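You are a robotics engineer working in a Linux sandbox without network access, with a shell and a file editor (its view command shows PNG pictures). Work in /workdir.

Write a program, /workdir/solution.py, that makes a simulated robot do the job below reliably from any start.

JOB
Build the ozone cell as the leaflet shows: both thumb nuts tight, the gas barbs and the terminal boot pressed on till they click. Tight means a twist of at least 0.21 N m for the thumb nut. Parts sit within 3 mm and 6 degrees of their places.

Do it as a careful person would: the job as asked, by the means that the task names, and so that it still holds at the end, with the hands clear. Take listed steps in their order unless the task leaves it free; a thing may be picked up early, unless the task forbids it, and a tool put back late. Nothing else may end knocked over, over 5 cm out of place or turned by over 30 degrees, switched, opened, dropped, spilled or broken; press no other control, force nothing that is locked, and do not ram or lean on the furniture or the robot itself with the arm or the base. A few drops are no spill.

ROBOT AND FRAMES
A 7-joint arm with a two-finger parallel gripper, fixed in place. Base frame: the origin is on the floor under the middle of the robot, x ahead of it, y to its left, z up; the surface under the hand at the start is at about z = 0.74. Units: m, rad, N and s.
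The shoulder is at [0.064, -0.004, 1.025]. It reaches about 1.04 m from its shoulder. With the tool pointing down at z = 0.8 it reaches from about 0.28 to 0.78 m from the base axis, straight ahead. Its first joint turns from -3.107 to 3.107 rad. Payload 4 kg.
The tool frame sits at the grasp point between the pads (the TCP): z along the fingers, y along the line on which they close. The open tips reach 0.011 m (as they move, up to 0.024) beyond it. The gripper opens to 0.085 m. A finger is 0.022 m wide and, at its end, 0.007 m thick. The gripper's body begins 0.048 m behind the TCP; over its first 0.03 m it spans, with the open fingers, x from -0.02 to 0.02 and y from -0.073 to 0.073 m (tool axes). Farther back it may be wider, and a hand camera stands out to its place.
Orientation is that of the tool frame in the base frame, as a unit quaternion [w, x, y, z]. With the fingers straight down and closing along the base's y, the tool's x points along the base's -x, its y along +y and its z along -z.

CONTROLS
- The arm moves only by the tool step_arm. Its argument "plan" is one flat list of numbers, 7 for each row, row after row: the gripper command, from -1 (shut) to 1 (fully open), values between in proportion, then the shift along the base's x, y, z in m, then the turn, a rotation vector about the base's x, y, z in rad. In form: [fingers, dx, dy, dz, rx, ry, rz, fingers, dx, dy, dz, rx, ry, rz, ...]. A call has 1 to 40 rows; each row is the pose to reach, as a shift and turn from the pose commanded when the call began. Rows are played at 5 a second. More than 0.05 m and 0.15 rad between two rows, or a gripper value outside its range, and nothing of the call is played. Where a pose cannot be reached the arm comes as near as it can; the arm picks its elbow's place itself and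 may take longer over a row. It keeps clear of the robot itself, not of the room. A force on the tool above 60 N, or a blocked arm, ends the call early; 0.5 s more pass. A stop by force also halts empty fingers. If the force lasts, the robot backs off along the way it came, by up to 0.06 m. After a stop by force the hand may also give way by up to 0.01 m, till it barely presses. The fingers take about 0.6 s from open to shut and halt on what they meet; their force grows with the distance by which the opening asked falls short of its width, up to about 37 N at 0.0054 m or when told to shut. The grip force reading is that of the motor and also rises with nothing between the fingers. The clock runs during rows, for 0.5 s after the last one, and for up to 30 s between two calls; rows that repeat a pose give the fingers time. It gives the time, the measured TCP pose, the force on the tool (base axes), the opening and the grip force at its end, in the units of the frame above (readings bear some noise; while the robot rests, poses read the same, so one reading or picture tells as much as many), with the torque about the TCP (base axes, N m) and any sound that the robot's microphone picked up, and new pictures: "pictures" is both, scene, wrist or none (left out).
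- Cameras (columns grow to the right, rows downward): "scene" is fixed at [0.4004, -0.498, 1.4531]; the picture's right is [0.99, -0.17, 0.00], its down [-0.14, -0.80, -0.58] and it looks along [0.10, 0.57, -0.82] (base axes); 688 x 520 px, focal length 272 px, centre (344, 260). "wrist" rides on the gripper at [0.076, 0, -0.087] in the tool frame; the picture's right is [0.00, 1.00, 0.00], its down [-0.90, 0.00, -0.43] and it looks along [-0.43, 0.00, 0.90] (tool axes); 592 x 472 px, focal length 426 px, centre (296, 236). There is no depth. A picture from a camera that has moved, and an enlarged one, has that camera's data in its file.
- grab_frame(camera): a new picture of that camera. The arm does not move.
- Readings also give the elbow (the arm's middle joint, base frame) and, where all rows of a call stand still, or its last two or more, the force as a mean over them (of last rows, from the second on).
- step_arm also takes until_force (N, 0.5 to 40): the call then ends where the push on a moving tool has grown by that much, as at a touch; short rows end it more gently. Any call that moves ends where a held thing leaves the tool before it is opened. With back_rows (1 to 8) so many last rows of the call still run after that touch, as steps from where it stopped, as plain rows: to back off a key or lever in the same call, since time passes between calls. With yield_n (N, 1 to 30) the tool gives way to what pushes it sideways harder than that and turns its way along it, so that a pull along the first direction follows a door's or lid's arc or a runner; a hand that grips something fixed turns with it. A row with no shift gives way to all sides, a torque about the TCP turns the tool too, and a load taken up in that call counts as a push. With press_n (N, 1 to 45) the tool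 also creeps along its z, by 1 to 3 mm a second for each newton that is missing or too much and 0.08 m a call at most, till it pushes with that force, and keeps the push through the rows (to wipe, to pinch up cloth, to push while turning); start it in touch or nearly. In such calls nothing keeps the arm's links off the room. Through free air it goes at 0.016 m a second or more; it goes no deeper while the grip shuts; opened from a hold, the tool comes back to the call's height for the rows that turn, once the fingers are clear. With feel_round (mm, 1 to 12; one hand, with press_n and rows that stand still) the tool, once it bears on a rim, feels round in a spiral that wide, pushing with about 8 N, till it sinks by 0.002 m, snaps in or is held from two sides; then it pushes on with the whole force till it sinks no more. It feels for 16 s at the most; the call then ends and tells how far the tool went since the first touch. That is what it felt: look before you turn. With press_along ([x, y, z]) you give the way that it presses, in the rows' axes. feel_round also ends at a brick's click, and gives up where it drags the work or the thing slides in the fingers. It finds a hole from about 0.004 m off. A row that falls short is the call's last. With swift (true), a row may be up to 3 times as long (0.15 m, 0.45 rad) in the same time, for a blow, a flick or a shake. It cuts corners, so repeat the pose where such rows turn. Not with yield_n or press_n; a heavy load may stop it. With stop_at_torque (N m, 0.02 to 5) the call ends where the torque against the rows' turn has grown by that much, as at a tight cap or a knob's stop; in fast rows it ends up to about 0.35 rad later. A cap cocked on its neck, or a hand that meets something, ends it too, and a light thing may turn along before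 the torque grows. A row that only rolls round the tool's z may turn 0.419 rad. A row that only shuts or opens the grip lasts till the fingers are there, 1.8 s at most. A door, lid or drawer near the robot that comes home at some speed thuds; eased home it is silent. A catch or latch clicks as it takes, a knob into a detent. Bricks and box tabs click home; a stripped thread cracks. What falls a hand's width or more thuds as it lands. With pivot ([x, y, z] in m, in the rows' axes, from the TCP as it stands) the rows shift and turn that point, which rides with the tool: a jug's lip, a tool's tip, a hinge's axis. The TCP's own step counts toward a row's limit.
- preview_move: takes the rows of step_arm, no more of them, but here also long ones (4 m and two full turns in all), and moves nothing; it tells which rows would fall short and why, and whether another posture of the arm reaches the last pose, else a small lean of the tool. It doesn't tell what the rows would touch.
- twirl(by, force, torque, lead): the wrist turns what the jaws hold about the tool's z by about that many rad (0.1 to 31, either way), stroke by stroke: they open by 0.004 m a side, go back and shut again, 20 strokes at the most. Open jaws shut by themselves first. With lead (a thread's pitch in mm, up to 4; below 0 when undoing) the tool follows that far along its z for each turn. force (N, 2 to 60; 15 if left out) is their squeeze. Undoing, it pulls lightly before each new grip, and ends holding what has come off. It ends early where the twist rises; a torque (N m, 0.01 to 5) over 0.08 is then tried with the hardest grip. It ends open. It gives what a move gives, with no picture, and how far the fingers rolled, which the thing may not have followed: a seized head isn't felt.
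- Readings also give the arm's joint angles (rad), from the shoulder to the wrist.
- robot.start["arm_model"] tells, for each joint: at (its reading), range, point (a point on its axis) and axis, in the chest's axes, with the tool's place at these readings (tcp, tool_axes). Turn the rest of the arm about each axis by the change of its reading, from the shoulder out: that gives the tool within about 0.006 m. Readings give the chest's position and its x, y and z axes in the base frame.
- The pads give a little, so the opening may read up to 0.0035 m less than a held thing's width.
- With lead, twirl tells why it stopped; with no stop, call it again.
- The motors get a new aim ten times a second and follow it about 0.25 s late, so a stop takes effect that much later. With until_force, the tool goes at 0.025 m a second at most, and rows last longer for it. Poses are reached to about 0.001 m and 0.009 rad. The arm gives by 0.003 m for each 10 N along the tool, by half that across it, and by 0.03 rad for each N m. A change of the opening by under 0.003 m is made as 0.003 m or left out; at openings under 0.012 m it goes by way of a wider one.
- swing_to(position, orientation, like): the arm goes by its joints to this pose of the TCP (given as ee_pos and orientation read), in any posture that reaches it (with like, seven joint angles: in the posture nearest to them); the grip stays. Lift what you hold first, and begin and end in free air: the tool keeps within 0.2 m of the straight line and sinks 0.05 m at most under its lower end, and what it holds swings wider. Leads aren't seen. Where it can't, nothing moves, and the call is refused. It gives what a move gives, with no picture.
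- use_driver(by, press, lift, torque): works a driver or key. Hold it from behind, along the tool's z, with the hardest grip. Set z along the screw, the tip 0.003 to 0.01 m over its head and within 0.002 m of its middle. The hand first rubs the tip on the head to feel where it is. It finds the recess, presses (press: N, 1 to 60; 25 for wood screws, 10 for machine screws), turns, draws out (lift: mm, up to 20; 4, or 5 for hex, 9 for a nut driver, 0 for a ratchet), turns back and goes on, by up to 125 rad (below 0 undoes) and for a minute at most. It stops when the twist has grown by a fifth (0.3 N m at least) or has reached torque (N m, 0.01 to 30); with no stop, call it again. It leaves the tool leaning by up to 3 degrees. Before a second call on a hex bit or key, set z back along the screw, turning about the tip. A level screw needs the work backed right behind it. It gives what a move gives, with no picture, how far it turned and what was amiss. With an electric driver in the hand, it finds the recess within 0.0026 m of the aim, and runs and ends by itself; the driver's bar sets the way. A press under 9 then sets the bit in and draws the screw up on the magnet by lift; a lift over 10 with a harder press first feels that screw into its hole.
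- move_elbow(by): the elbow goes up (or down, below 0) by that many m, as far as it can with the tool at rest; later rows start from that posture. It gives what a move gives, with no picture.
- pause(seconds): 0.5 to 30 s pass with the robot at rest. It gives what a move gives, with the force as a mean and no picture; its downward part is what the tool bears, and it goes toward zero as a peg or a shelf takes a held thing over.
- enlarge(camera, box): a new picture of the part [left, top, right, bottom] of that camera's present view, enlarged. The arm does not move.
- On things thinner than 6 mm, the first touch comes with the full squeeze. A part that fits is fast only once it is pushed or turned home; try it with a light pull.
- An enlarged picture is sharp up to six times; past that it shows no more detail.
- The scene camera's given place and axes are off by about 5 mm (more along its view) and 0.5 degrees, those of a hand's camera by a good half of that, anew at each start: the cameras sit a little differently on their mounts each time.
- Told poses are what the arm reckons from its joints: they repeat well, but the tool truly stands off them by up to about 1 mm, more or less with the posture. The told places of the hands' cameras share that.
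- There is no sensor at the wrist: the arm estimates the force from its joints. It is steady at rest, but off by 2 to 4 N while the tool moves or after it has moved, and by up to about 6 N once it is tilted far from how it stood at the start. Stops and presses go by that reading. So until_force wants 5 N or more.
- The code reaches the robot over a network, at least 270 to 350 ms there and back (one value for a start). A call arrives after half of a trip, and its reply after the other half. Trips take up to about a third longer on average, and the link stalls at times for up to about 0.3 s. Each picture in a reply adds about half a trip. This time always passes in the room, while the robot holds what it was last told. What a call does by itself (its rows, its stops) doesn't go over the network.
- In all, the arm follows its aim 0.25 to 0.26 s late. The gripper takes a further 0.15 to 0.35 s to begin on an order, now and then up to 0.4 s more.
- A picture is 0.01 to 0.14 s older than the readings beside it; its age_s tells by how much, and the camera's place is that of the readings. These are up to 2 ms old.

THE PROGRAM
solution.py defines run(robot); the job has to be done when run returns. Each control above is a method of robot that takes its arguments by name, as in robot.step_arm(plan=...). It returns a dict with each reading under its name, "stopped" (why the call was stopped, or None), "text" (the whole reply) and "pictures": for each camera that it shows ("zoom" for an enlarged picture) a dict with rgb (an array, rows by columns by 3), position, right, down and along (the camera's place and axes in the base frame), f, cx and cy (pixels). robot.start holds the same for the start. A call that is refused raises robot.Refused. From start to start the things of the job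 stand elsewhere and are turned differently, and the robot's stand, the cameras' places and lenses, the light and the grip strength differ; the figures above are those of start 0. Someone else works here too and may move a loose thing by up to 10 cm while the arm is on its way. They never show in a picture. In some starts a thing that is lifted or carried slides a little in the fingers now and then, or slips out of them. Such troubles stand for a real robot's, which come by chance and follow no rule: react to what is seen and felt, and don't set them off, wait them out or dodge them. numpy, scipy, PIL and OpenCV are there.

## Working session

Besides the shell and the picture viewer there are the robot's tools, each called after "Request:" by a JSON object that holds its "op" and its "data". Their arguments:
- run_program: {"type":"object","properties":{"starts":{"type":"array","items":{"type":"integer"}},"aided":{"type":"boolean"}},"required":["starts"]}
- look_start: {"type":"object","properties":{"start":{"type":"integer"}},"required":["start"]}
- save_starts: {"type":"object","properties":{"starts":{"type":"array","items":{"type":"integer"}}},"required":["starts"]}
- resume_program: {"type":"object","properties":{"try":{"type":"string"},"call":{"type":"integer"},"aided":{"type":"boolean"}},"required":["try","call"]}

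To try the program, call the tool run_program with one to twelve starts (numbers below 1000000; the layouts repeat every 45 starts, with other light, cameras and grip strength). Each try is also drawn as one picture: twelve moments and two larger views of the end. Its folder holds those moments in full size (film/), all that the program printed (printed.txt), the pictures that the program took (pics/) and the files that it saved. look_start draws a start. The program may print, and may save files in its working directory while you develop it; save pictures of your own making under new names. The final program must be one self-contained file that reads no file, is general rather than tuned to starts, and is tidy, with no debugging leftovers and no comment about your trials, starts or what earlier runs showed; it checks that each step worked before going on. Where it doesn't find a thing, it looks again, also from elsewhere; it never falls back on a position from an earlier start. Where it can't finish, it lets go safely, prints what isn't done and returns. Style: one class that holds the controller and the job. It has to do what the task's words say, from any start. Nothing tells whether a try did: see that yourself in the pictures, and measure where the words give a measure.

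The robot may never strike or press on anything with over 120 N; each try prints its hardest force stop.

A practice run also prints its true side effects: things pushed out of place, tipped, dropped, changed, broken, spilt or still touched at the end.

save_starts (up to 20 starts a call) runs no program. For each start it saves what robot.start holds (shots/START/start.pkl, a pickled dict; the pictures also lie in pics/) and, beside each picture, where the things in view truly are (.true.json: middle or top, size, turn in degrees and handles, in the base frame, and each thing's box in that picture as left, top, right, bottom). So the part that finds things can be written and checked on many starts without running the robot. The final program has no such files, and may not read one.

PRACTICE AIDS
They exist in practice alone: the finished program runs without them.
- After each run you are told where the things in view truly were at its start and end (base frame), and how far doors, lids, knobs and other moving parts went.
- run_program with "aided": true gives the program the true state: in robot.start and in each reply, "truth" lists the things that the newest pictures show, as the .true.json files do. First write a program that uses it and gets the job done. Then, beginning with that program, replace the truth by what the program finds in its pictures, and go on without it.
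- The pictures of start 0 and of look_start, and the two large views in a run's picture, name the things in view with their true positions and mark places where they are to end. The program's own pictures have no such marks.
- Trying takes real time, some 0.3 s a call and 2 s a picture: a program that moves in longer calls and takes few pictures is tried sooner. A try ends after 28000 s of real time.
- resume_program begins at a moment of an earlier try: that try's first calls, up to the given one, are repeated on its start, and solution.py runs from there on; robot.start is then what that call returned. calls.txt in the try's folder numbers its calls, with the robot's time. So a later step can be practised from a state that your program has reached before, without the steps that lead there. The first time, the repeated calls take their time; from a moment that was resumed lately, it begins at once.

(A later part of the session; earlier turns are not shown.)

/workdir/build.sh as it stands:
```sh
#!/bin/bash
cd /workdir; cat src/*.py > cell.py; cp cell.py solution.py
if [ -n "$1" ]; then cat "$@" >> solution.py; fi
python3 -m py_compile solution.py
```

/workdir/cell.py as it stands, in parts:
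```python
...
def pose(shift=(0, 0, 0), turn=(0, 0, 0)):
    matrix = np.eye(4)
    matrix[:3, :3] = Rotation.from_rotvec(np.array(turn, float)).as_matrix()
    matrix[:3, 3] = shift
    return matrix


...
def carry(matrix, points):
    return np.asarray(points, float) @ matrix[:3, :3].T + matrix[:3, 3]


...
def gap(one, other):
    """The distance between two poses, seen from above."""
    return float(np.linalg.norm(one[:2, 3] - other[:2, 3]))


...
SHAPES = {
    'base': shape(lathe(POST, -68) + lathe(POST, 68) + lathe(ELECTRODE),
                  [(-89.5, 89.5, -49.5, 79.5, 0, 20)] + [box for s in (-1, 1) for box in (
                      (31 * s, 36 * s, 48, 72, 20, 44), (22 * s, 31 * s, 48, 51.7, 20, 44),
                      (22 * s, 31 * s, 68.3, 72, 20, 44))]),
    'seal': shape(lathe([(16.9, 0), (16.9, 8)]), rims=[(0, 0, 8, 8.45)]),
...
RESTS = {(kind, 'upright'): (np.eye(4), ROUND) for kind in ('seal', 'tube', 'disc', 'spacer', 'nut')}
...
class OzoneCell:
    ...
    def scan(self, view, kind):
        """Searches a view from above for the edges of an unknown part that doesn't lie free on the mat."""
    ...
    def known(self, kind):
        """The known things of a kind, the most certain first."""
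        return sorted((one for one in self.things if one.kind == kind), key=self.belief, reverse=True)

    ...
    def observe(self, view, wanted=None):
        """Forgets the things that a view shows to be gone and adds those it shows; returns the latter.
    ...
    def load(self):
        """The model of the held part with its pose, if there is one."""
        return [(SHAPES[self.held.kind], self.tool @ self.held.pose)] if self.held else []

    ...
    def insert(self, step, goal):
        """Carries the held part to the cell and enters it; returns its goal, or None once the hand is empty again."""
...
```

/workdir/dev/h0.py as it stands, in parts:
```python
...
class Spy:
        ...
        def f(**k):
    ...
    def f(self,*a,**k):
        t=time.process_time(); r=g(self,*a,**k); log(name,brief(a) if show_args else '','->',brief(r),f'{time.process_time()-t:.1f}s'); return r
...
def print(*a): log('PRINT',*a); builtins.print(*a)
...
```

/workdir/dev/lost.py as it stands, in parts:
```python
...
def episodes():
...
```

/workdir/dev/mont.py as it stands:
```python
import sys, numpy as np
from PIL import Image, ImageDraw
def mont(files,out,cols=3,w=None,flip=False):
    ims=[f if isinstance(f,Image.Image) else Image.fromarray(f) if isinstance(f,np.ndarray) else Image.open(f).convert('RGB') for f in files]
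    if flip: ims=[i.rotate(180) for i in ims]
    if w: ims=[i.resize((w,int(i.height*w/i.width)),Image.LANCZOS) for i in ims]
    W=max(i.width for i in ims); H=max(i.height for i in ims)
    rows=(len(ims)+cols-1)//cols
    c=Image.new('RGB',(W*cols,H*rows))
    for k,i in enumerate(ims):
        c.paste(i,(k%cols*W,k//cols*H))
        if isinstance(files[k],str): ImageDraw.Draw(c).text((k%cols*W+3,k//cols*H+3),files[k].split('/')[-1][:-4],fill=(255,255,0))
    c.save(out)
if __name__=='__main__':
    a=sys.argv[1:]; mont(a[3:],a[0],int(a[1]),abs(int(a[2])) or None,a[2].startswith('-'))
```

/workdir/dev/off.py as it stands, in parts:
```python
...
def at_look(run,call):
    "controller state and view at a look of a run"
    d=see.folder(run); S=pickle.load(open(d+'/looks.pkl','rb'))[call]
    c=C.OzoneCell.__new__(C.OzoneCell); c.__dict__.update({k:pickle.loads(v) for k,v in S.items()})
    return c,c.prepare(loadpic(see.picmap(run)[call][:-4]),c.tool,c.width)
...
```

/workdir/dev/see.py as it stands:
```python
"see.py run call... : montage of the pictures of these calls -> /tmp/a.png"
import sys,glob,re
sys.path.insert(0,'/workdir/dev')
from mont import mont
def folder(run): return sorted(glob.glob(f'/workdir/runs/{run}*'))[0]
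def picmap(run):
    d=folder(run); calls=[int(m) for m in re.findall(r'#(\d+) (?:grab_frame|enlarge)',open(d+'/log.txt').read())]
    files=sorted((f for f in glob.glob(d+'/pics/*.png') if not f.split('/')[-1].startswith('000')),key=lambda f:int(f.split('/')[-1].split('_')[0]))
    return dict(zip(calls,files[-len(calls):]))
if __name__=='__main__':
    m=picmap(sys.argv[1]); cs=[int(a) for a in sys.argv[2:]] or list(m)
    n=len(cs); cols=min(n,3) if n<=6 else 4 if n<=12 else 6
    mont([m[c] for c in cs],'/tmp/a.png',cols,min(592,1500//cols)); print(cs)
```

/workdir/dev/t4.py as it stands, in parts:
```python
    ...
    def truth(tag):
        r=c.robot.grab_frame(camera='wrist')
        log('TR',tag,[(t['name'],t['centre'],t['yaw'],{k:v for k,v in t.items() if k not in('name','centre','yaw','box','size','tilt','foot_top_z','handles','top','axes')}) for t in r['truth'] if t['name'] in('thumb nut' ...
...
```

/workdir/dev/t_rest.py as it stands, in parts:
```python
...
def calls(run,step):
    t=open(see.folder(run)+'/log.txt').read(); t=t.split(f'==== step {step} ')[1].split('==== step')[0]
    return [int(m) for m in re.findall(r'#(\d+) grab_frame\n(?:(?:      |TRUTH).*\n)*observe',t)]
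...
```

```bash
cd /workdir; ./build.sh; cat > dev/t_scan.py <<'E'
"t_scan.py PART/N [episodes]: what observe+scan find in the stored searches"
import sys,time; sys.path.insert(0,'/workdir/dev')
from off import *
from functools import lru_cache
E=pickle.load(open('/workdir/dev/episodes.pkl','rb'))
E[96].truth=(np.array([0.659,0.155,0.884]),0)
@lru_cache(None)
def inland(run):
    s=pickle.load(open(see.folder(run)+'/state_step0.pkl','rb')); m=s.get('inland')
    if m is None: m=np.float32(s['bare'])*0.05 if 'bare' in s else np.ones((90,174))
    return np.pad(m,((90-len(m),0),(0,0)))
def views(e,n=6):
    for call in e.calls[:n]:
        c,v=at_look(e.run,call); c.inland=inland(e.run); c.astray={e.kind}; c.mirages=[]; c.snags=np.zeros((0,3))
        c0,_=at_look(e.run,e.calls[0]); c.things=[t for t in c.things if (t.kind,t.rest) in RESTS and (t.kind!=e.kind or any(o.kind==e.kind and gap(o.stand,t.stand)<0.01 for o in c0.things))]
        yield call,c,v
if __name__=='__main__':
  part,n=map(int,sys.argv[1].split('/')); only=list(map(int,sys.argv[2:]))
  for k,e in list(enumerate(E)):
    if not e.scans or (only and k not in only) or k%n!=part: continue
    out=[]; t=time.time(); m=0
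    for call,c,v in views(e):
        k0=len(c.known(e.kind)); c.observe(v,e.kind); m+=1
        def tag(f):
            mid=carry(f.pose,SHAPES[f.kind].middle); d=(mid-e.truth[0])*1000 if e.truth else np.full(3,999.)
            return f"{f.rest[0]}{f.score:.2f}"+(f"+({np.hypot(*d[:2]):.0f},{d[2]:.0f},t{np.degrees(np.arccos(f.pose[2,2].clip(-1,1))):.0f})" if np.hypot(*d[:2])<25 else 'X')
        if len(c.known(e.kind))>k0: out.append('obs:'+tag(c.things[-1] if c.things[-1].kind==e.kind else c.known(e.kind)[0])); continue
        F=sorted(c.scan(v,e.kind),key=lambda f:-f.score); out.append(tag(F[0]) if F else '-')
    print(k,e.kind,e.truth and (round(e.truth[0][2]*1000-740),e.truth[1]),' '.join(out),f'{(time.time()-t)/m:.1f}s',flush=True)
E
export OMP_NUM_THREADS=1; (python3 dev/t_scan.py 0/2 > /tmp/d1.txt 2>&1 & python3 dev/t_scan.py 1/2 > /tmp/d2.txt 2>&1; wait); sort -n /tmp/d1.txt /tmp/d2.txt | tee /tmp/scan_base.txt
```

```text
                                      ~~~~~~^^^^^^^
                    ~~~~~^^^
             ~~~~~~^^^^^^^^^^
           ~~~~~~^^^^^^^^^^^^^^^^^^^^^^^^^
           ~~~~~~~~~~~^^^^^^^^^^^^^^^
    F=sorted(c.scan(v,e.kind),key=lambda f:-f.score); out.append(tag(F[0]) if F else '-')
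    c,v=at_look(e.run,call); c.inland=inland(e.run); c.astray={e.kind}; c.mirages=[]; c.snags=np.zeros((0,3))
    for call,c,v in views(e):
    pad_width = _as_pairs(pad_width, array.ndim, as_index=True)
    raise ValueError("index can't contain negative values")
    return np.pad(m,((90-len(m),0),(0,0)))
    return self.inland[cells(points)] > margin
    unknown = self.on_mat(ground)
  File "/workdir/cell.py", line 549, in on_mat
  File "/workdir/cell.py", line 659, in scan
  File "/workdir/dev/t_scan.py", line 11, in inland
  File "/workdir/dev/t_scan.py", line 14, in views
  File "/workdir/dev/t_scan.py", line 22, in <module>
  File "/workdir/dev/t_scan.py", line 28, in <module>
IndexError: index 90 is out of bounds for axis 0 with size 90
Traceback (most recent call last):
Traceback (most recent call last):
ValueError: index can't contain negative values
1 tube (42, 0) - u1.53+(4,-0,t0) obs:u1.87+(3,-0,t0) 1.6s
17 disc (16, 155) - - - - u1.45+(1,-3,t25) l1.34X 1.3s
19 seal (120, 31) - - - - - - 1.2s
27 disc (15, 23) u1.23+(3,-10,t0) obs:u1.90X obs:u1.88X obs:u1.91X 0.7s
31 nut (7, 0) u1.42+(1,0,t0) u1.38+(3,6,t0) u1.37+(6,6,t0) 1.9s
35 disc (17, 26) l1.39X l1.33X obs:u1.81X 1.5s
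37 nut None - obs:u1.59X obs:u1.49X obs:u1.46X obs:u1.46X obs:u1.50X 0.5s
43 barb None obs:i1.87X i1.36X obs:i1.26X - obs:i2.02X obs:i1.35X 0.5s
47 seal (25, 180) u1.56+(2,-1,t0) u1.48+(2,-1,t0) 1.0s
51 seal (25, 0) u1.55+(1,-1,t0) obs:u1.85X 1.0s
57 disc (26, 0) u1.36+(1,-1,t0) obs:u1.91X 1.0s
75 disc (18, 29) l1.41X obs:u1.79X 1.2s
79 barb None - - - - - - 1.1s
83 disc (28, 90) l1.34+(2,-0,t90) obs:u1.92X 1.0s
```

```bash
cd /workdir && ls && wc -l src/*.py solution.py
```

```text
__pycache__
build.sh
cell.py
dev
pics
runs
shots
solution.py
src
start0
   283 src/00_head.py
    23 src/10_init.py
    49 src/20_camera.py
   153 src/30_edges.py
   175 src/40_find.py
   163 src/50_arm.py
   150 src/60_world.py
   154 src/70_plan.py
   130 src/80_job.py
   245 src/85_set.py
  1525 solution.py
  3050 total
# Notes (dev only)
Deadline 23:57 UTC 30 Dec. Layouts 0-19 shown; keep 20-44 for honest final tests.
```

```bash
cd /workdir && cat src/00_head.py src/10_init.py src/20_camera.py src/30_edges.py
```

```text
"""Builds the ozone cell of the leaflet: stack, head, thumb nuts, boot, barbs and fan.

Every part has a simple solid model. Parts are found by colour and outline in the hand camera's
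pictures, and located by fitting the model's edges. The same models keep the hand clear of things.
Poses are 4 x 4 matrices in the base frame; model sizes are in mm, everything else is in m and rad.
"""
from functools import lru_cache
from itertools import product
from operator import itemgetter
from types import SimpleNamespace

import cv2
import numpy as np
from scipy.spatial.transform import Rotation

MM = 0.001
TABLE = 0.74
SHOULDER = np.array([0.06, 0.0, 1.025])
UPPER_ARM, FOREARM, HAND = 0.4208, 0.3143, 0.3096
JOINT_LIMITS = np.array([3.05, 2.2, 3.05, 2.53, 3.05, 2.04, 3.05])
JOINT_STRIDES = np.array([0.05, 0.05, 1, 0.07, 0.1, 0.1, 0.15])
OPEN = 0.085
PLAY = 0.008  # by so much the fingers open wider than what they pass
HOVER = 0.1
LEANS = (0, -0.06, 0.17, -0.17, 0.35, -0.35, 0.52, -0.52, 0.7, -0.7, 0.85, 1.0)
# Offsets at which a seat is felt for: along the camera's view, which judges that way worst, and across it.
NUDGES = sorted((np.array([1.1 * i + 0.55 * j, 0.95 * j]) * MM for i, j in product(range(-4, 5), range(-2, 3))),
                key=lambda nudge: np.hypot(nudge[0], 1.6 * nudge[1]))
RADII, BEARINGS = np.arange(0.2, 1.1, 0.01), np.arange(-1.3, 1.3, 0.015)
FINGERS_DOWN = np.diag([1.0, -1.0, -1.0, 1.0])
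first, second = itemgetter(0), itemgetter(1)


def pose(shift=(0, 0, 0), turn=(0, 0, 0)):
    matrix = np.eye(4)
    matrix[:3, :3] = Rotation.from_rotvec(np.array(turn, float)).as_matrix()
    matrix[:3, 3] = shift
    return matrix


def spin(angle):
    cos, sin = np.cos(angle), np.sin(angle)
    return np.array([[cos, -sin, 0, 0], [sin, cos, 0, 0], [0, 0, 1, 0], [0, 0, 0, 1]])


def pitch(angle):
    cos, sin = np.cos(angle), np.sin(angle)
    return np.array([[cos, 0, sin, 0], [0, 1, 0, 0], [-sin, 0, cos, 0], [0, 0, 0, 1]])


def lifted(matrix, height):
    return pose((0, 0, height)) @ matrix


def level_with(matrix, other):
    return lifted(matrix, other[2, 3] - matrix[2, 3])


def carry(matrix, points):
    return np.asarray(points, float) @ matrix[:3, :3].T + matrix[:3, 3]


def turn_between(start, end):
    return Rotation.from_matrix(end[:3, :3] @ start[:3, :3].T).as_rotvec()


def angle_between(start, end):
    return float(np.linalg.norm(turn_between(start, end)))


def hand_pose(at, heading, lean):
    """The tool pointing down, its camera toward the heading; a lean swings the fingers that way."""
    return pose(at, (0, 0, heading)) @ pitch(-lean) @ FINGERS_DOWN


def wrapped(angle):
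    return (angle + np.pi) % (2 * np.pi) - np.pi


def polar(point):
    """How far from the shoulder's axis a point lies, and in which direction."""
    x, y = point[0] - SHOULDER[0], point[1] - SHOULDER[1]
    return np.hypot(x, y), np.arctan2(y, x)


def around(radius, bearing, height):
    x, y = SHOULDER[0] + radius * np.cos(bearing), SHOULDER[1] + radius * np.sin(bearing)
    return np.array([x, y, height + 0 * x])


def gap(one, other):
    """The distance between two poses, seen from above."""
    return float(np.linalg.norm(one[:2, 3] - other[:2, 3]))


def cells(points):
    """The indices of points in the maps of the table, which are laid out by radius and bearing."""
    return tuple(np.searchsorted(grid, values).clip(0, len(grid) - 1)
                 for grid, values in zip((RADII, BEARINGS), polar(np.transpose(points))))


def unit(vectors):
    return vectors / (np.linalg.norm(vectors, axis=-1, keepdims=True) + 1e-12)


def lathe(profile, x=0, y=0):
    """The cones (x, y, z0, z1, r0, r1) of a turned profile of (radius, height) corners."""
    return [(x, y, z0, z1, r0, r1) for (r0, z0), (r1, z1) in zip(profile, profile[1:]) if z1 > z0]


def skin(model, spacing):
    """Points all over a model's surface."""
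    def steps(low, high):
        return np.linspace(low, high, 2 + int(abs(high - low) / spacing))

    points = []
    for x, y, z0, z1, r0, r1 in model.cones:
        rims = [(np.interp(z, (z0, z1), (r0, r1)), z) for z in steps(z0, z1)] + [(r, z1) for r in steps(0, r1)[:-1]]
        points += [(x + r * np.cos(a), y + r * np.sin(a), z) for r, z in rims
                   for a in np.linspace(0, 2 * np.pi, 4 + int(8 * r / spacing), endpoint=False)]
    for box in model.boxes:
        grid = np.stack(np.meshgrid(*(steps(*side) for side in box)), axis=-1).reshape(-1, 3)
        points += list(grid[(grid[..., None] == box).any((1, 2))])
    return np.array(points)


def shape(cones=(), boxes=(), rims=(), bore=()):
    """A model of cones, boxes (x0, x1, y0, y1, z0, z1), rims of holes (x, y, z, radius) and a bore's profile."""
    rims = np.reshape([*rims, *((0, 0, z, r) for r, z in bore)], (-1, 4)) * MM
    cones, bore = np.reshape(cones, (-1, 6)) * MM, np.reshape(bore, (-1, 2)) * MM
    boxes = np.sort(np.reshape(boxes, (-1, 3, 2)), axis=2) * MM
    angles = np.linspace(0, 2 * np.pi, 20, endpoint=False)
    hulls = [np.array([(x + r * np.cos(a), y + r * np.sin(a), z) for z, r in ((z0, r0), (z1, r1)) for a in angles])
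             for x, y, z0, z1, r0, r1 in cones]
    hulls += [np.array([(x, y, z) for x in box[0] for y in box[1] for z in box[2]]) for box in boxes]
    corners = np.vstack(hulls)
    middle = (corners.min(0) + corners.max(0)) / 2
    return SimpleNamespace(cones=cones, boxes=boxes, rims=rims, bore=bore, hulls=hulls, corners=corners,
                           middle=middle, radius=np.linalg.norm(corners - middle, axis=1).max())


def ring(outer, inner, height, chamfer):
    return shape(lathe([(outer, 0), (outer, height)]),
                 bore=[(inner + chamfer, 0), (inner, chamfer), (inner, height - chamfer), (inner + chamfer, height)])


def joined(parts):
    """One model of several parts, which stand upright at their places and square to the axes."""
    placed = [(SHAPES[one.kind], *one.place[:3, 3]) for one in parts]
    return shape(np.vstack([model.cones + (x, y, z, z, 0, 0) for model, x, y, z in placed]) / MM,
                 np.vstack([model.boxes + [[x], [y], [z]] for model, x, y, z in placed]) / MM,
                 np.vstack([model.rims + (x, y, z, 0) for model, x, y, z in placed]) / MM)


def tip_reach(width):
    """How far the fingertips stand beyond the tool's frame at an opening."""
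    return float(np.interp(width, (0.015, 0.038, 0.056, 0.07, 0.085), (0.024, 0.0226, 0.02, 0.0162, 0.011)))


def fingertip(tool, width):
    """The two ends of the fingertips' edge at an opening, the lower one first, and where the tips bear on a level."""
    ends = carry(tool, [(side * 0.011, 0, tip_reach(width)) for side in (1, -1)])
    low, high = sorted(ends, key=lambda end: end[2])
    bearing = low + (high - low) * min(0.5, 0.0016 / (high[2] - low[2] + 1e-9))
    return low, high, np.array([*bearing[:2], low[2]])


@lru_cache(maxsize=64)
def fingers(width):
    """The model of the fingers and their links at an opening."""
    jaw, tip = width / 2 / MM, tip_reach(width) / MM
    return shape(boxes=[box for s in (-1, 1) for box in (
        (-11, 11, s * jaw, s * (jaw + 7.3), tip - 38, tip), (-11, 11, s * jaw, s * (jaw + 12), tip - 38, tip - 14),
        (-17, 17, s * jaw, s * (jaw + 30), tip - 62, tip - 36))])


# The hand's body with the wrist, and its camera, in the tool's frame.
BODY = shape(lathe([(47, -360), (47, -150), (40, -150), (40, -80)]),
             [(-20, 20, -66, 66, -100, -48), (-54, -30, -20, 20, -140, -85), (35, 80, -10, 10, -135, -105),
              (40, 90, -48, 48, -182, -140)])
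CAMERA = shape(boxes=[(66, 108, -22, 22, -125, -82)])
BODY_SKIN = np.vstack([skin(BODY, 0.025), skin(CAMERA, 0.025)])

# The cell's frame lies on the table under the electrode: x along the posts, y toward the fan.
POST = [(6.95, 20), (6.95, 121), (3.85, 121), (3.85, 156.3), (3, 157.4)]
ELECTRODE = [(8, 20), (8, 136), (6.5, 138), (3.4, 138), (3.4, 149.7), (2.4, 152)]
COLLAR = [(10, 16), (10, 20.5)]
SHAPES = {
    'base': shape(lathe(POST, -68) + lathe(POST, 68) + lathe(ELECTRODE),
                  [(-89.5, 89.5, -49.5, 79.5, 0, 20)] + [box for s in (-1, 1) for box in (
                      (31 * s, 36 * s, 48, 72, 20, 44), (22 * s, 31 * s, 48, 51.7, 20, 44),
                      (22 * s, 31 * s, 68.3, 72, 20, 44))]),
    'seal': shape(lathe([(16.9, 0), (16.9, 8)]), rims=[(0, 0, 8, 8.45)]),
    'tube': ring(12, 8.5, 84, 0),
    'disc': ring(27.9, 12.6, 10, 1.2),
    'spacer': ring(18.9, 12.6, 8, 1.2),
    'nut': shape(lathe([(8, 0), (8, 5), (14.6, 5), (14.6, 14)]), rims=[(0, 0, 14, 4.2), (0, 0, 0, 4.6)]),
    'head': shape(lathe(COLLAR, -33) + lathe(COLLAR, 33), [(-86, 86, -22, 22, 0, 16)],
                  [(0, 0, 16, 8.5), (-68, 0, 16, 4.5), (68, 0, 16, 4.5), (-33, 0, 20.5, 5.4), (33, 0, 20.5, 5.4)]),
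    'barb': shape(lathe([(3.1, 0), (4, 1.5), (4, 12), (7.9, 12), (7.9, 21), (3.5, 21), (3.5, 25), (4.5, 25), (3.5, 30),
                         (4.5, 30), (3.5, 35), (4.5, 35), (3.5, 40)]), rims=[(0, 0, 40, 2.2)]),
    'boot': shape(lathe([(9.7, 0), (10.1, 21), (5.8, 28)]), rims=[(0, 0, 0, 5)]),
    'fan': shape(boxes=[(-7.5, 7.5, -30, 30, 0, 60)]),
    'block': shape(boxes=[(-85, 85, -25, 25, 0, 24)]),
}
SKINS = {kind: skin(model, 0.004) for kind, model in SHAPES.items()}

# How each thing may rest on the table, and how many turns about the vertical then look the same.
# A thing that lies on its side points its lower end along x.
ON_SIDE, ON_TOP = (0, -np.pi / 2, 0), (0, np.pi, 0)
ROUND = 24
RESTS = {(kind, 'upright'): (np.eye(4), ROUND) for kind in ('seal', 'tube', 'disc', 'spacer', 'nut')}
RESTS.update({(kind, 'upright'): (np.eye(4), 2) for kind in ('head', 'fan', 'block')})
RESTS.update({('base', 'upright'): (np.eye(4), 1),
              ('barb', 'lying'): (pose((0.020, 0, 0.008), ON_SIDE), 1),
              ('boot', 'lying'): (pose((0.014, 0, 0.010), ON_SIDE), 1)})
# These are thought of only once a part has gone astray.
TUMBLED = {('boot', 'upright'): (np.eye(4), ROUND),
           ('boot', 'inverted'): (pose((0, 0, 0.028), ON_TOP), ROUND),
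           ('barb', 'inverted'): (pose((0, 0, 0.040), ON_TOP), ROUND),
           ('nut', 'inverted'): (pose((0, 0, 0.014), ON_TOP), ROUND),
           ('nut', 'lying'): (pose((0.0095, 0, 0.0146), ON_SIDE), 1),
           ('seal', 'lying'): (pose((0.004, 0, 0.0169), ON_SIDE), 2),
           ('spacer', 'lying'): (pose((0.004, 0, 0.0189), ON_SIDE), 2),
           ('disc', 'lying'): (pose((0.005, 0, 0.0279), ON_SIDE), 2),
           ('tube', 'lying'): (pose((0.042, 0, 0.012), ON_SIDE), 2),
           ('fan', 'lying'): (pose((0.030, 0, 0.0075), ON_SIDE), 4)}
RESTS.update(TUMBLED)

# The least and most redness, blueness and brightness of each thing: logarithms, relative to the mat.
COLOURS = {
    'seal': ((0.5, -0.05, -1.8), (2.5, 0.5, 0.4)),
    'boot': ((0.28, -1.8, -1.0), (1.6, -0.03, 0.6)),
    'nut': ((0.1, -1.4, -1.0), (0.62, 0.16, 1.2)),
    'block': ((0.2, -0.7, -0.6), (0.7, 0.05, 0.8)),
    'disc': ((0.08, 0.02, -2.5), (0.34, 0.34, -0.25)),
    'fan': ((0.05, 0.0, -2.5), (0.34, 0.32, -0.08)),
    'spacer': ((0.08, -0.02, -0.2), (0.32, 0.28, 1.2)),
    'tube': ((0.08, -0.12, -0.6), (0.34, 0.2, 1.0)),
    'barb': ((0.06, -0.05, -0.8), (0.34, 0.28, 1.0)),
    'head': ((0.08, 0.1, -0.8), (0.3, 0.38, 0.5)),
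    'base': ((0.1, 0.04, -0.7), (0.32, 0.28, 0.8)),
}
MIRRORED = {'barb': 0.16}  # the share of a shiny thing that takes on the mat's colour


def part(width, cover, push, tamp, leeway):
    """How a part is handled.

    width: between the pads; cover: the height above its foot down to which the fingers reach; push: the hardest
    push on it, in N; tamp: the opening at which the fingertips bear on its top; leeway: how high it may seem to sit."""
    return SimpleNamespace(width=width * MM, cover=cover * MM, push=push, tamp=tamp * MM, leeway=leeway * MM)


PARTS = {'seal': part(34, 1.8, 42, 20, 2), 'tube': part(24, 62, 30, 19, 5), 'disc': part(56, 2, 12, 30, 3),
         'spacer': part(38, 1.8, 12, 29, 4.5), 'head': part(44, 3, 25, 22, 2), 'nut': part(29, 7, 5, 14, 2.5),
         'boot': part(20, 6.5, 48, 0, 2), 'barb': part(9, 24, 50, 0, 2), 'fan': part(60, 42, 15, 0, 2.5)}
RINGS = ('disc', 'spacer')
CLICKING = ('boot', 'barb')
FIXED = ('base', 'head', 'nut', *CLICKING)
THREAD_PITCH, NUT_TORQUE, NUT_GRIP_HEIGHT = 1.25, 0.3, TABLE + 0.1465


def assembly_step(kind, foot, clear, bite, guide='base'):
    """A part's place in the cell, the heights at which its foot clears its seat and enters it, and what guides it."""
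    place = pose(np.array(foot) * MM, (0, 0, np.pi / 2 if kind == 'fan' else 0))
    height, clear, bite = TABLE + np.array([foot[2], clear, bite]) * MM
    return SimpleNamespace(kind=kind, place=place, height=height, clear=clear, bite=bite, guide=guide)


STEPS = [
    assembly_step('seal', (0, 0, 20), 158, 138),
    assembly_step('tube', (0, 0, 28), 158, 138),
    *(assembly_step(RINGS[k % 2], (0, 0, 28 + 9 * k + k % 2), 158, 112, 'tube') for k in range(9)),
    assembly_step('seal', (0, 0, 112), 158, 138),
    assembly_step('head', (0, 0, 121), 158, 144.5),
    assembly_step('nut', (-68, 0, 137), 158, 158),
    assembly_step('nut', (68, 0, 137), 158, 158),
    assembly_step('boot', (0, 0, 138), 152, 152),
    assembly_step('barb', (-33, 0, 130), 146, 142, 'head'),
    assembly_step('barb', (33, 0, 130), 146, 142, 'head'),
    assembly_step('fan', (0, 60, 20), 60, 44),
]


class OzoneCell:
    """The controller and the job."""

    def __init__(self, robot):
        self.robot = robot
        self.drift = np.eye(4)  # from the arm's readings to the frame of the hand camera's told places
        self.clicks = 0
        self.note(robot.start)
        self.on_hand = np.linalg.inv(self.tool) @ self.told_pose(robot.start['pictures']['wrist'])
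        self.mount = np.eye(4)  # how the hand camera truly sits, relative to its told place
        self.aim = self.tool  # the pose last commanded
        self.grip = OPEN  # the opening last commanded
        self.things = []  # what lies about on the mat
        self.built = []  # the base and the parts on it, with their places in the cell's frame
        self.cell = None
        self.astray = set()  # the kinds of the parts that have slipped or have gone missing
        self.snags = np.zeros((0, 3))  # where the fingertips have met something that isn't known
        self.mirages = []  # the places of things that a closer look didn't bear out
        self.held = None  # the part in the hand, with its pose in the tool's frame
        self.clutter = np.zeros((len(RADII), len(BEARINGS)))  # heights of the things that have no model
        self.inland = np.zeros(self.clutter.shape)  # how far it is to the end of the free mat

    # ------------------------------------------------------------------ the hand camera

    def look(self):
        """A new picture of the hand camera. Once calibrated, the arm's readings are brought in line with its place."""
        picture = self.robot.grab_frame(camera='wrist')['pictures']['wrist']
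        if self.built:
            shift = pose(picture['position'] - carry(self.tool, self.on_hand[:3, 3]))
            self.drift, self.aim, self.tool = shift @ self.drift, shift @ self.aim, shift @ self.tool
        return self.prepare(picture, self.tool, self.width)

    @staticmethod
    def told_pose(picture):
        told = pose(picture['position'])
        told[:3, :3] = Rotation.from_matrix(np.c_[picture['right'], picture['down'], picture['along']]).as_matrix()
        return told

    def prepare(self, picture, tool, width):
        """A view: the picture, smoothed for finding edges, with its camera and the fingers that show in it."""
        rgb = np.asarray(picture['rgb'])
        smooth = cv2.GaussianBlur(rgb.astype(np.float32), (0, 0), 0.7)
        smooth -= 0.5 * smooth.mean(2, keepdims=True)
        grain = np.median(np.linalg.norm(smooth[:, 2:] - smooth[:, :-2], axis=2))
        return SimpleNamespace(rgb=rgb, smooth=smooth, grain=max(1.2, 1.2 * grain), maps=None, f=picture['f'],
                               centre=np.array([picture['cx'], picture['cy']]) - 0.5, told=self.told_pose(picture),
                               tool=tool, screens=[(fingers(width), tool)])

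    def camera(self, view):
        return view.told @ self.mount

    def project(self, view, points):
        camera = self.camera(view)
        local = (np.asarray(points) - camera[:3, 3]) @ camera[:3, :3]
        return view.centre + view.f * local[..., :2] / np.maximum(local[..., 2:], 0.005)

    def on_level(self, view, pixels, height):
        """Where the rays through pixels meet a level plane."""
        camera = self.camera(view)
        flat = (np.asarray(pixels, float) - view.centre) / view.f
        rays = flat @ camera[:3, :2].T + camera[:3, 2]
        return camera[:3, 3] + rays * (height - camera[2, 3]) / np.minimum(rays[..., 2:], -0.01)

    def silhouette(self, view, model, where, corner=(0, 0), size=None):
        """The pixels that a model covers, in the whole picture or in a window of it."""
        mask = np.zeros(view.rgb.shape[:2] if size is None else size, np.uint8)
        for hull in model.hulls:
            pixels = (self.project(view, carry(where, hull)) - corner).clip(-2e4, 2e4)
            cv2.fillConvexPoly(mask, cv2.convexHull(np.round(pixels * 8).astype(np.int32)), 1, shift=3)
        return mask

    # ------------------------------------------------------------------ fitting models to pictures

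    @staticmethod
    def distance(model, where, points):
        """The signed distance of points from a model that stands at a pose."""
        x, y, z = np.moveaxis(carry(np.linalg.inv(where), points), -1, 0).astype(np.float32, order='C')
        solids = [(np.sqrt((x - x0) ** 2 + (y - y0) ** 2) - r0 - (r1 - r0) * ((z - z0) / (z1 - z0)).clip(0, 1),
                   np.maximum(z0 - z, z - z1)) for x0, y0, z0, z1, r0, r1 in model.cones.tolist()]
        solids += [[np.maximum(low - value, value - high) for value, (low, high) in zip((x, y, z), box)]
                   for box in model.boxes.tolist()]
        nearest = np.min([np.sqrt(sum(out.clip(0) ** 2 for out in solid)) + np.max(solid, axis=0).clip(None, 0)
                          for solid in solids], axis=0)
        return np.maximum(nearest, np.interp(z, *model.bore.T[::-1]) - np.hypot(x, y)) if len(model.bore) else nearest

    def outline(self, view, model, where, screens=()):
        """Points on the model's edges that the view can see, and their tangents, in the model's frame."""
        eye = carry(np.linalg.inv(where), self.camera(view)[:3, 3])
        circles, lines = {tuple(rim) for rim in model.rims}, []
        for x, y, z0, z1, r0, r1 in model.cones:
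            circles |= {(x, y, z0, r0), (x, y, z1, r1)}
            away = np.hypot(eye[0] - x, eye[1] - y)
            width = r0 + (r1 - r0) * (eye[2] - z0) / (z1 - z0)
            if abs(width) < away:
                for angle in np.arctan2(eye[1] - y, eye[0] - x) + np.array([-1, 1]) * np.arccos(width / away):
                    lines.append([(x + r * np.cos(angle), y + r * np.sin(angle), z) for z, r in ((z0, r0), (z1, r1))])
        for corners in model.hulls[len(model.cones):]:
            lines += [corners[[i, i + bit]] for bit in (1, 2, 4) for i in range(8) if not i & bit]
        points, tangents = [], []
        for x, y, z, r in sorted(circles):
            angles = np.linspace(0, 2 * np.pi, int(500 * r ** 0.5), endpoint=False)
            points.append(np.c_[x + r * np.cos(angles), y + r * np.sin(angles), np.full(len(angles), z)])
            tangents.append(np.c_[-np.sin(angles), np.cos(angles), 0 * angles])
        for start, end in np.array(lines).reshape(-1, 2, 3):
            count = max(2, int(110 * np.linalg.norm(end - start) ** 0.5))
            points.append(start + np.outer((np.arange(count) + 1) / (count + 1), end - start))
            tangents.append(np.tile(unit(end - start), (count, 1)))
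        points, tangents = np.vstack(points), np.vstack(tangents)
        pixels = self.project(view, carry(where, points))
        seen = np.all((pixels > 5) & (pixels < np.array(view.rgb.shape[1::-1]) - 6), axis=1)
        seen &= np.linalg.norm(np.cross(unit(eye - points), tangents), axis=1) > 0.2
        steps = np.cumsum(np.minimum(0.0005 * 1.15 ** np.arange(60), 0.005))
        for other, at in [(model, where), *screens]:
            doubt = seen.copy()
            if other is not model:
                u, v = np.round(pixels[seen]).astype(int).T
                doubt[seen] = cv2.dilate(self.silhouette(view, other, at), np.ones((7, 7)))[v, u] > 0
            rays = carry(where, points[doubt, None] + unit(eye - points[doubt])[:, None] * steps[:, None])
            seen[doubt] = self.distance(other, at, rays).min(1) > (-0.00012 if other is model else 0.0008)
        return points[seen], tangents[seen]

    def normals(self, view, where, points, tangents):
        """The pixels of edge points, and the directions across the edges there."""
        pixels = self.project(view, carry(where, points))
        along = unit(self.project(view, carry(where, points + 1e-4 * tangents)) - pixels)
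        return pixels, along[:, ::-1] * [-1, 1]

    @staticmethod
    def match(view, pixels, normals, reach):
        """For each pixel: how far along its normal the likeliest edge lies, and whether there is one."""
        offsets = np.arange(-reach - 1.5, reach + 1.6, 0.5)
        grid = pixels[:, None] + normals[:, None] * offsets[:, None]
        strip = sum(cv2.remap(view.smooth, (grid + side * normals[:, None, ::-1] * [-1, 1]).astype(np.float32), None,
                              cv2.INTER_CUBIC, borderMode=cv2.BORDER_REPLICATE) for side in (-1, 0, 1)) / 3
        slope = np.linalg.norm(strip[:, 2:] - strip[:, :-2], axis=2)
        before, here, after = slope[:, :-2], slope[:, 1:-1], slope[:, 2:]
        merit = np.sqrt(here) * np.exp(-(offsets[2:-2] / reach) ** 2)
        merit *= (here >= before) & (here > after) & (here > view.grain)
        best = np.arange(len(pixels)), merit.argmax(1)
        fine = 0.25 * (before[best] - after[best]) / np.minimum(before[best] - 2 * here[best] + after[best], -1e-6)
        return offsets[2:-2][best[1]] + fine.clip(-0.5, 0.5), merit[best] > 0

    @staticmethod
    def nudged(model, where, twist, axes):
        """The pose after a shift and a turn about the model's middle, both given in some axes."""
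        middle = carry(where, model.middle)
        return pose(middle + axes @ twist[:3], axes @ twist[3:]) @ pose(-middle) @ where

    def fit(self, views, model, where, spread, axes=np.eye(3), screens=(), reach=4.0, calibrate=False):
        """Moves a model onto the edges in the views; returns its pose and the share of its edges found.

        spread tells how far the pose may be off: shifts and turns along the axes. To calibrate is to
        correct the hand camera's mount as well."""
        spread = np.r_[np.maximum(spread, 1e-7), np.repeat([0.004, 0.008], 3) if calibrate else []]
        moved, support = np.zeros(len(spread)), 0.0
        for count, radius in enumerate(np.maximum(reach * 0.75 ** np.arange(9), 1.5)):
            if count % 4 == 0:
                edges = [self.outline(view, model, where, [*screens, *view.screens]) for view in views]
            rows, misses, found = [], [], []
            for view, (points, tangents) in zip(views, edges):
                if len(points) < 12:
                    continue
                pixels, normals = self.normals(view, where, points, tangents)
                miss, there = self.match(view, pixels, normals, round(2 * radius) / 2)
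                camera, world = self.camera(view), carry(where, points)
                local = (world - camera[:3, 3]) @ camera[:3, :3]
                pull = np.c_[normals, -(normals * local[:, :2]).sum(1) / local[:, 2]] * view.f / local[:, 2:]
                push = pull @ camera[:3, :3].T
                row = [push @ axes, np.cross(world - carry(where, model.middle), push) @ axes]
                rows.append(np.hstack(row + ([-pull, -np.cross(local, pull)] if calibrate else [])))
                misses.append(miss)
                found.append(there)
            if not rows:
                return where, 0.0
            rows, misses, found = np.vstack(rows), np.concatenate(misses), np.concatenate(found)
            change = np.zeros(len(spread))
            for _ in range(4):
                left = misses - rows @ change
                weight = found / (1 + (left / (0.3 * radius)) ** 2) ** 2 * min(1.0, 150 * len(views) / len(rows))
                change = np.linalg.solve(rows.T @ (weight[:, None] * rows) + np.diag(spread ** -2),
                                         rows.T @ (weight * misses) - moved / spread ** 2)
            moved += change
            where = self.nudged(model, where, change[:6], axes)
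            if calibrate:
                self.mount = self.mount @ pose(change[6:9], change[9:])
            support = float(np.mean(found * np.exp(-(misses - rows @ change) ** 2)))
        return where, support

    def seek(self, view, model, where, spread, axes=np.eye(3), screens=()):
        """Like fit, for a pose that may be far off: first tries many poses within the spread."""
        spread = np.asarray(spread, float)
        points, tangents = self.outline(view, model, where, [*screens, *view.screens])
        if len(points) < 12:
            return where, 0.0
        points, tangents = (values[::1 + len(points) // 250] for values in (points, tangents))
        normals = self.normals(view, where, points, tangents)[1]
        middle = carry(where, model.middle)
        arms = carry(where, points) - middle
        dice = np.random.default_rng(0)
        twists = np.vstack([np.zeros(6), dice.normal(size=(5000, 6)) * spread])
        for blur, shrink in ((2, 0.25), (1, 0.1), (0, 0)):
            turns = Rotation.from_rotvec(twists[:, 3:] @ axes.T).as_matrix()
            pixels = self.project(view, middle + (twists[:, :3] @ axes.T)[:, None] + arms @ turns.transpose(0, 2, 1))
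            merit = self.edge_merit(view, pixels, normals, blur)
            merit -= 0.004 * ((twists / np.maximum(spread, 1e-7)) ** 2).sum(1)
            best = twists[np.argsort(-merit)[:25]]
            twists = np.vstack([best, np.repeat(best, 60, axis=0) + dice.normal(size=(1500, 6)) * spread * shrink])
        starts = (where, self.nudged(model, where, best[0], axes))
        return max((self.fit([view], model, start, spread, axes, screens, 3.0) for start in starts), key=second)

    @staticmethod
    def edge_merit(view, pixels, normals, blur):
        """For each row of pixels: how clearly edges with the given normals pass by, within 0, 1 or 2 pixels."""
        if view.maps is None:
            dx, dy = (cv2.Sobel(view.smooth, cv2.CV_32F, k, 1 - k, scale=1 / 8) for k in (1, 0))
            slopes = [np.linalg.norm(dx * np.float32(np.cos(a)) + dy * np.float32(np.sin(a)), axis=2)
                      for a in np.arange(8) * np.pi / 8]
            sharp = [np.tanh((slopes[k] - slopes[k - 4]).clip(0) / (2.5 * view.grain)) for k in range(8)]
            view.maps = [np.array([cv2.blur(cv2.dilate(one, np.ones((size, size))), (size, size)) for one in sharp])
                         for size in (1, 3, 5)]
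        sectors = np.round(np.arctan2(normals[:, 1], normals[:, 0]) * 8 / np.pi).astype(int) % 8
        u, v = (np.round(pixels[..., k]).clip(0, view.rgb.shape[1 - k] - 1).astype(int) for k in (0, 1))
        return view.maps[blur][sectors, v, u].mean(1)
```

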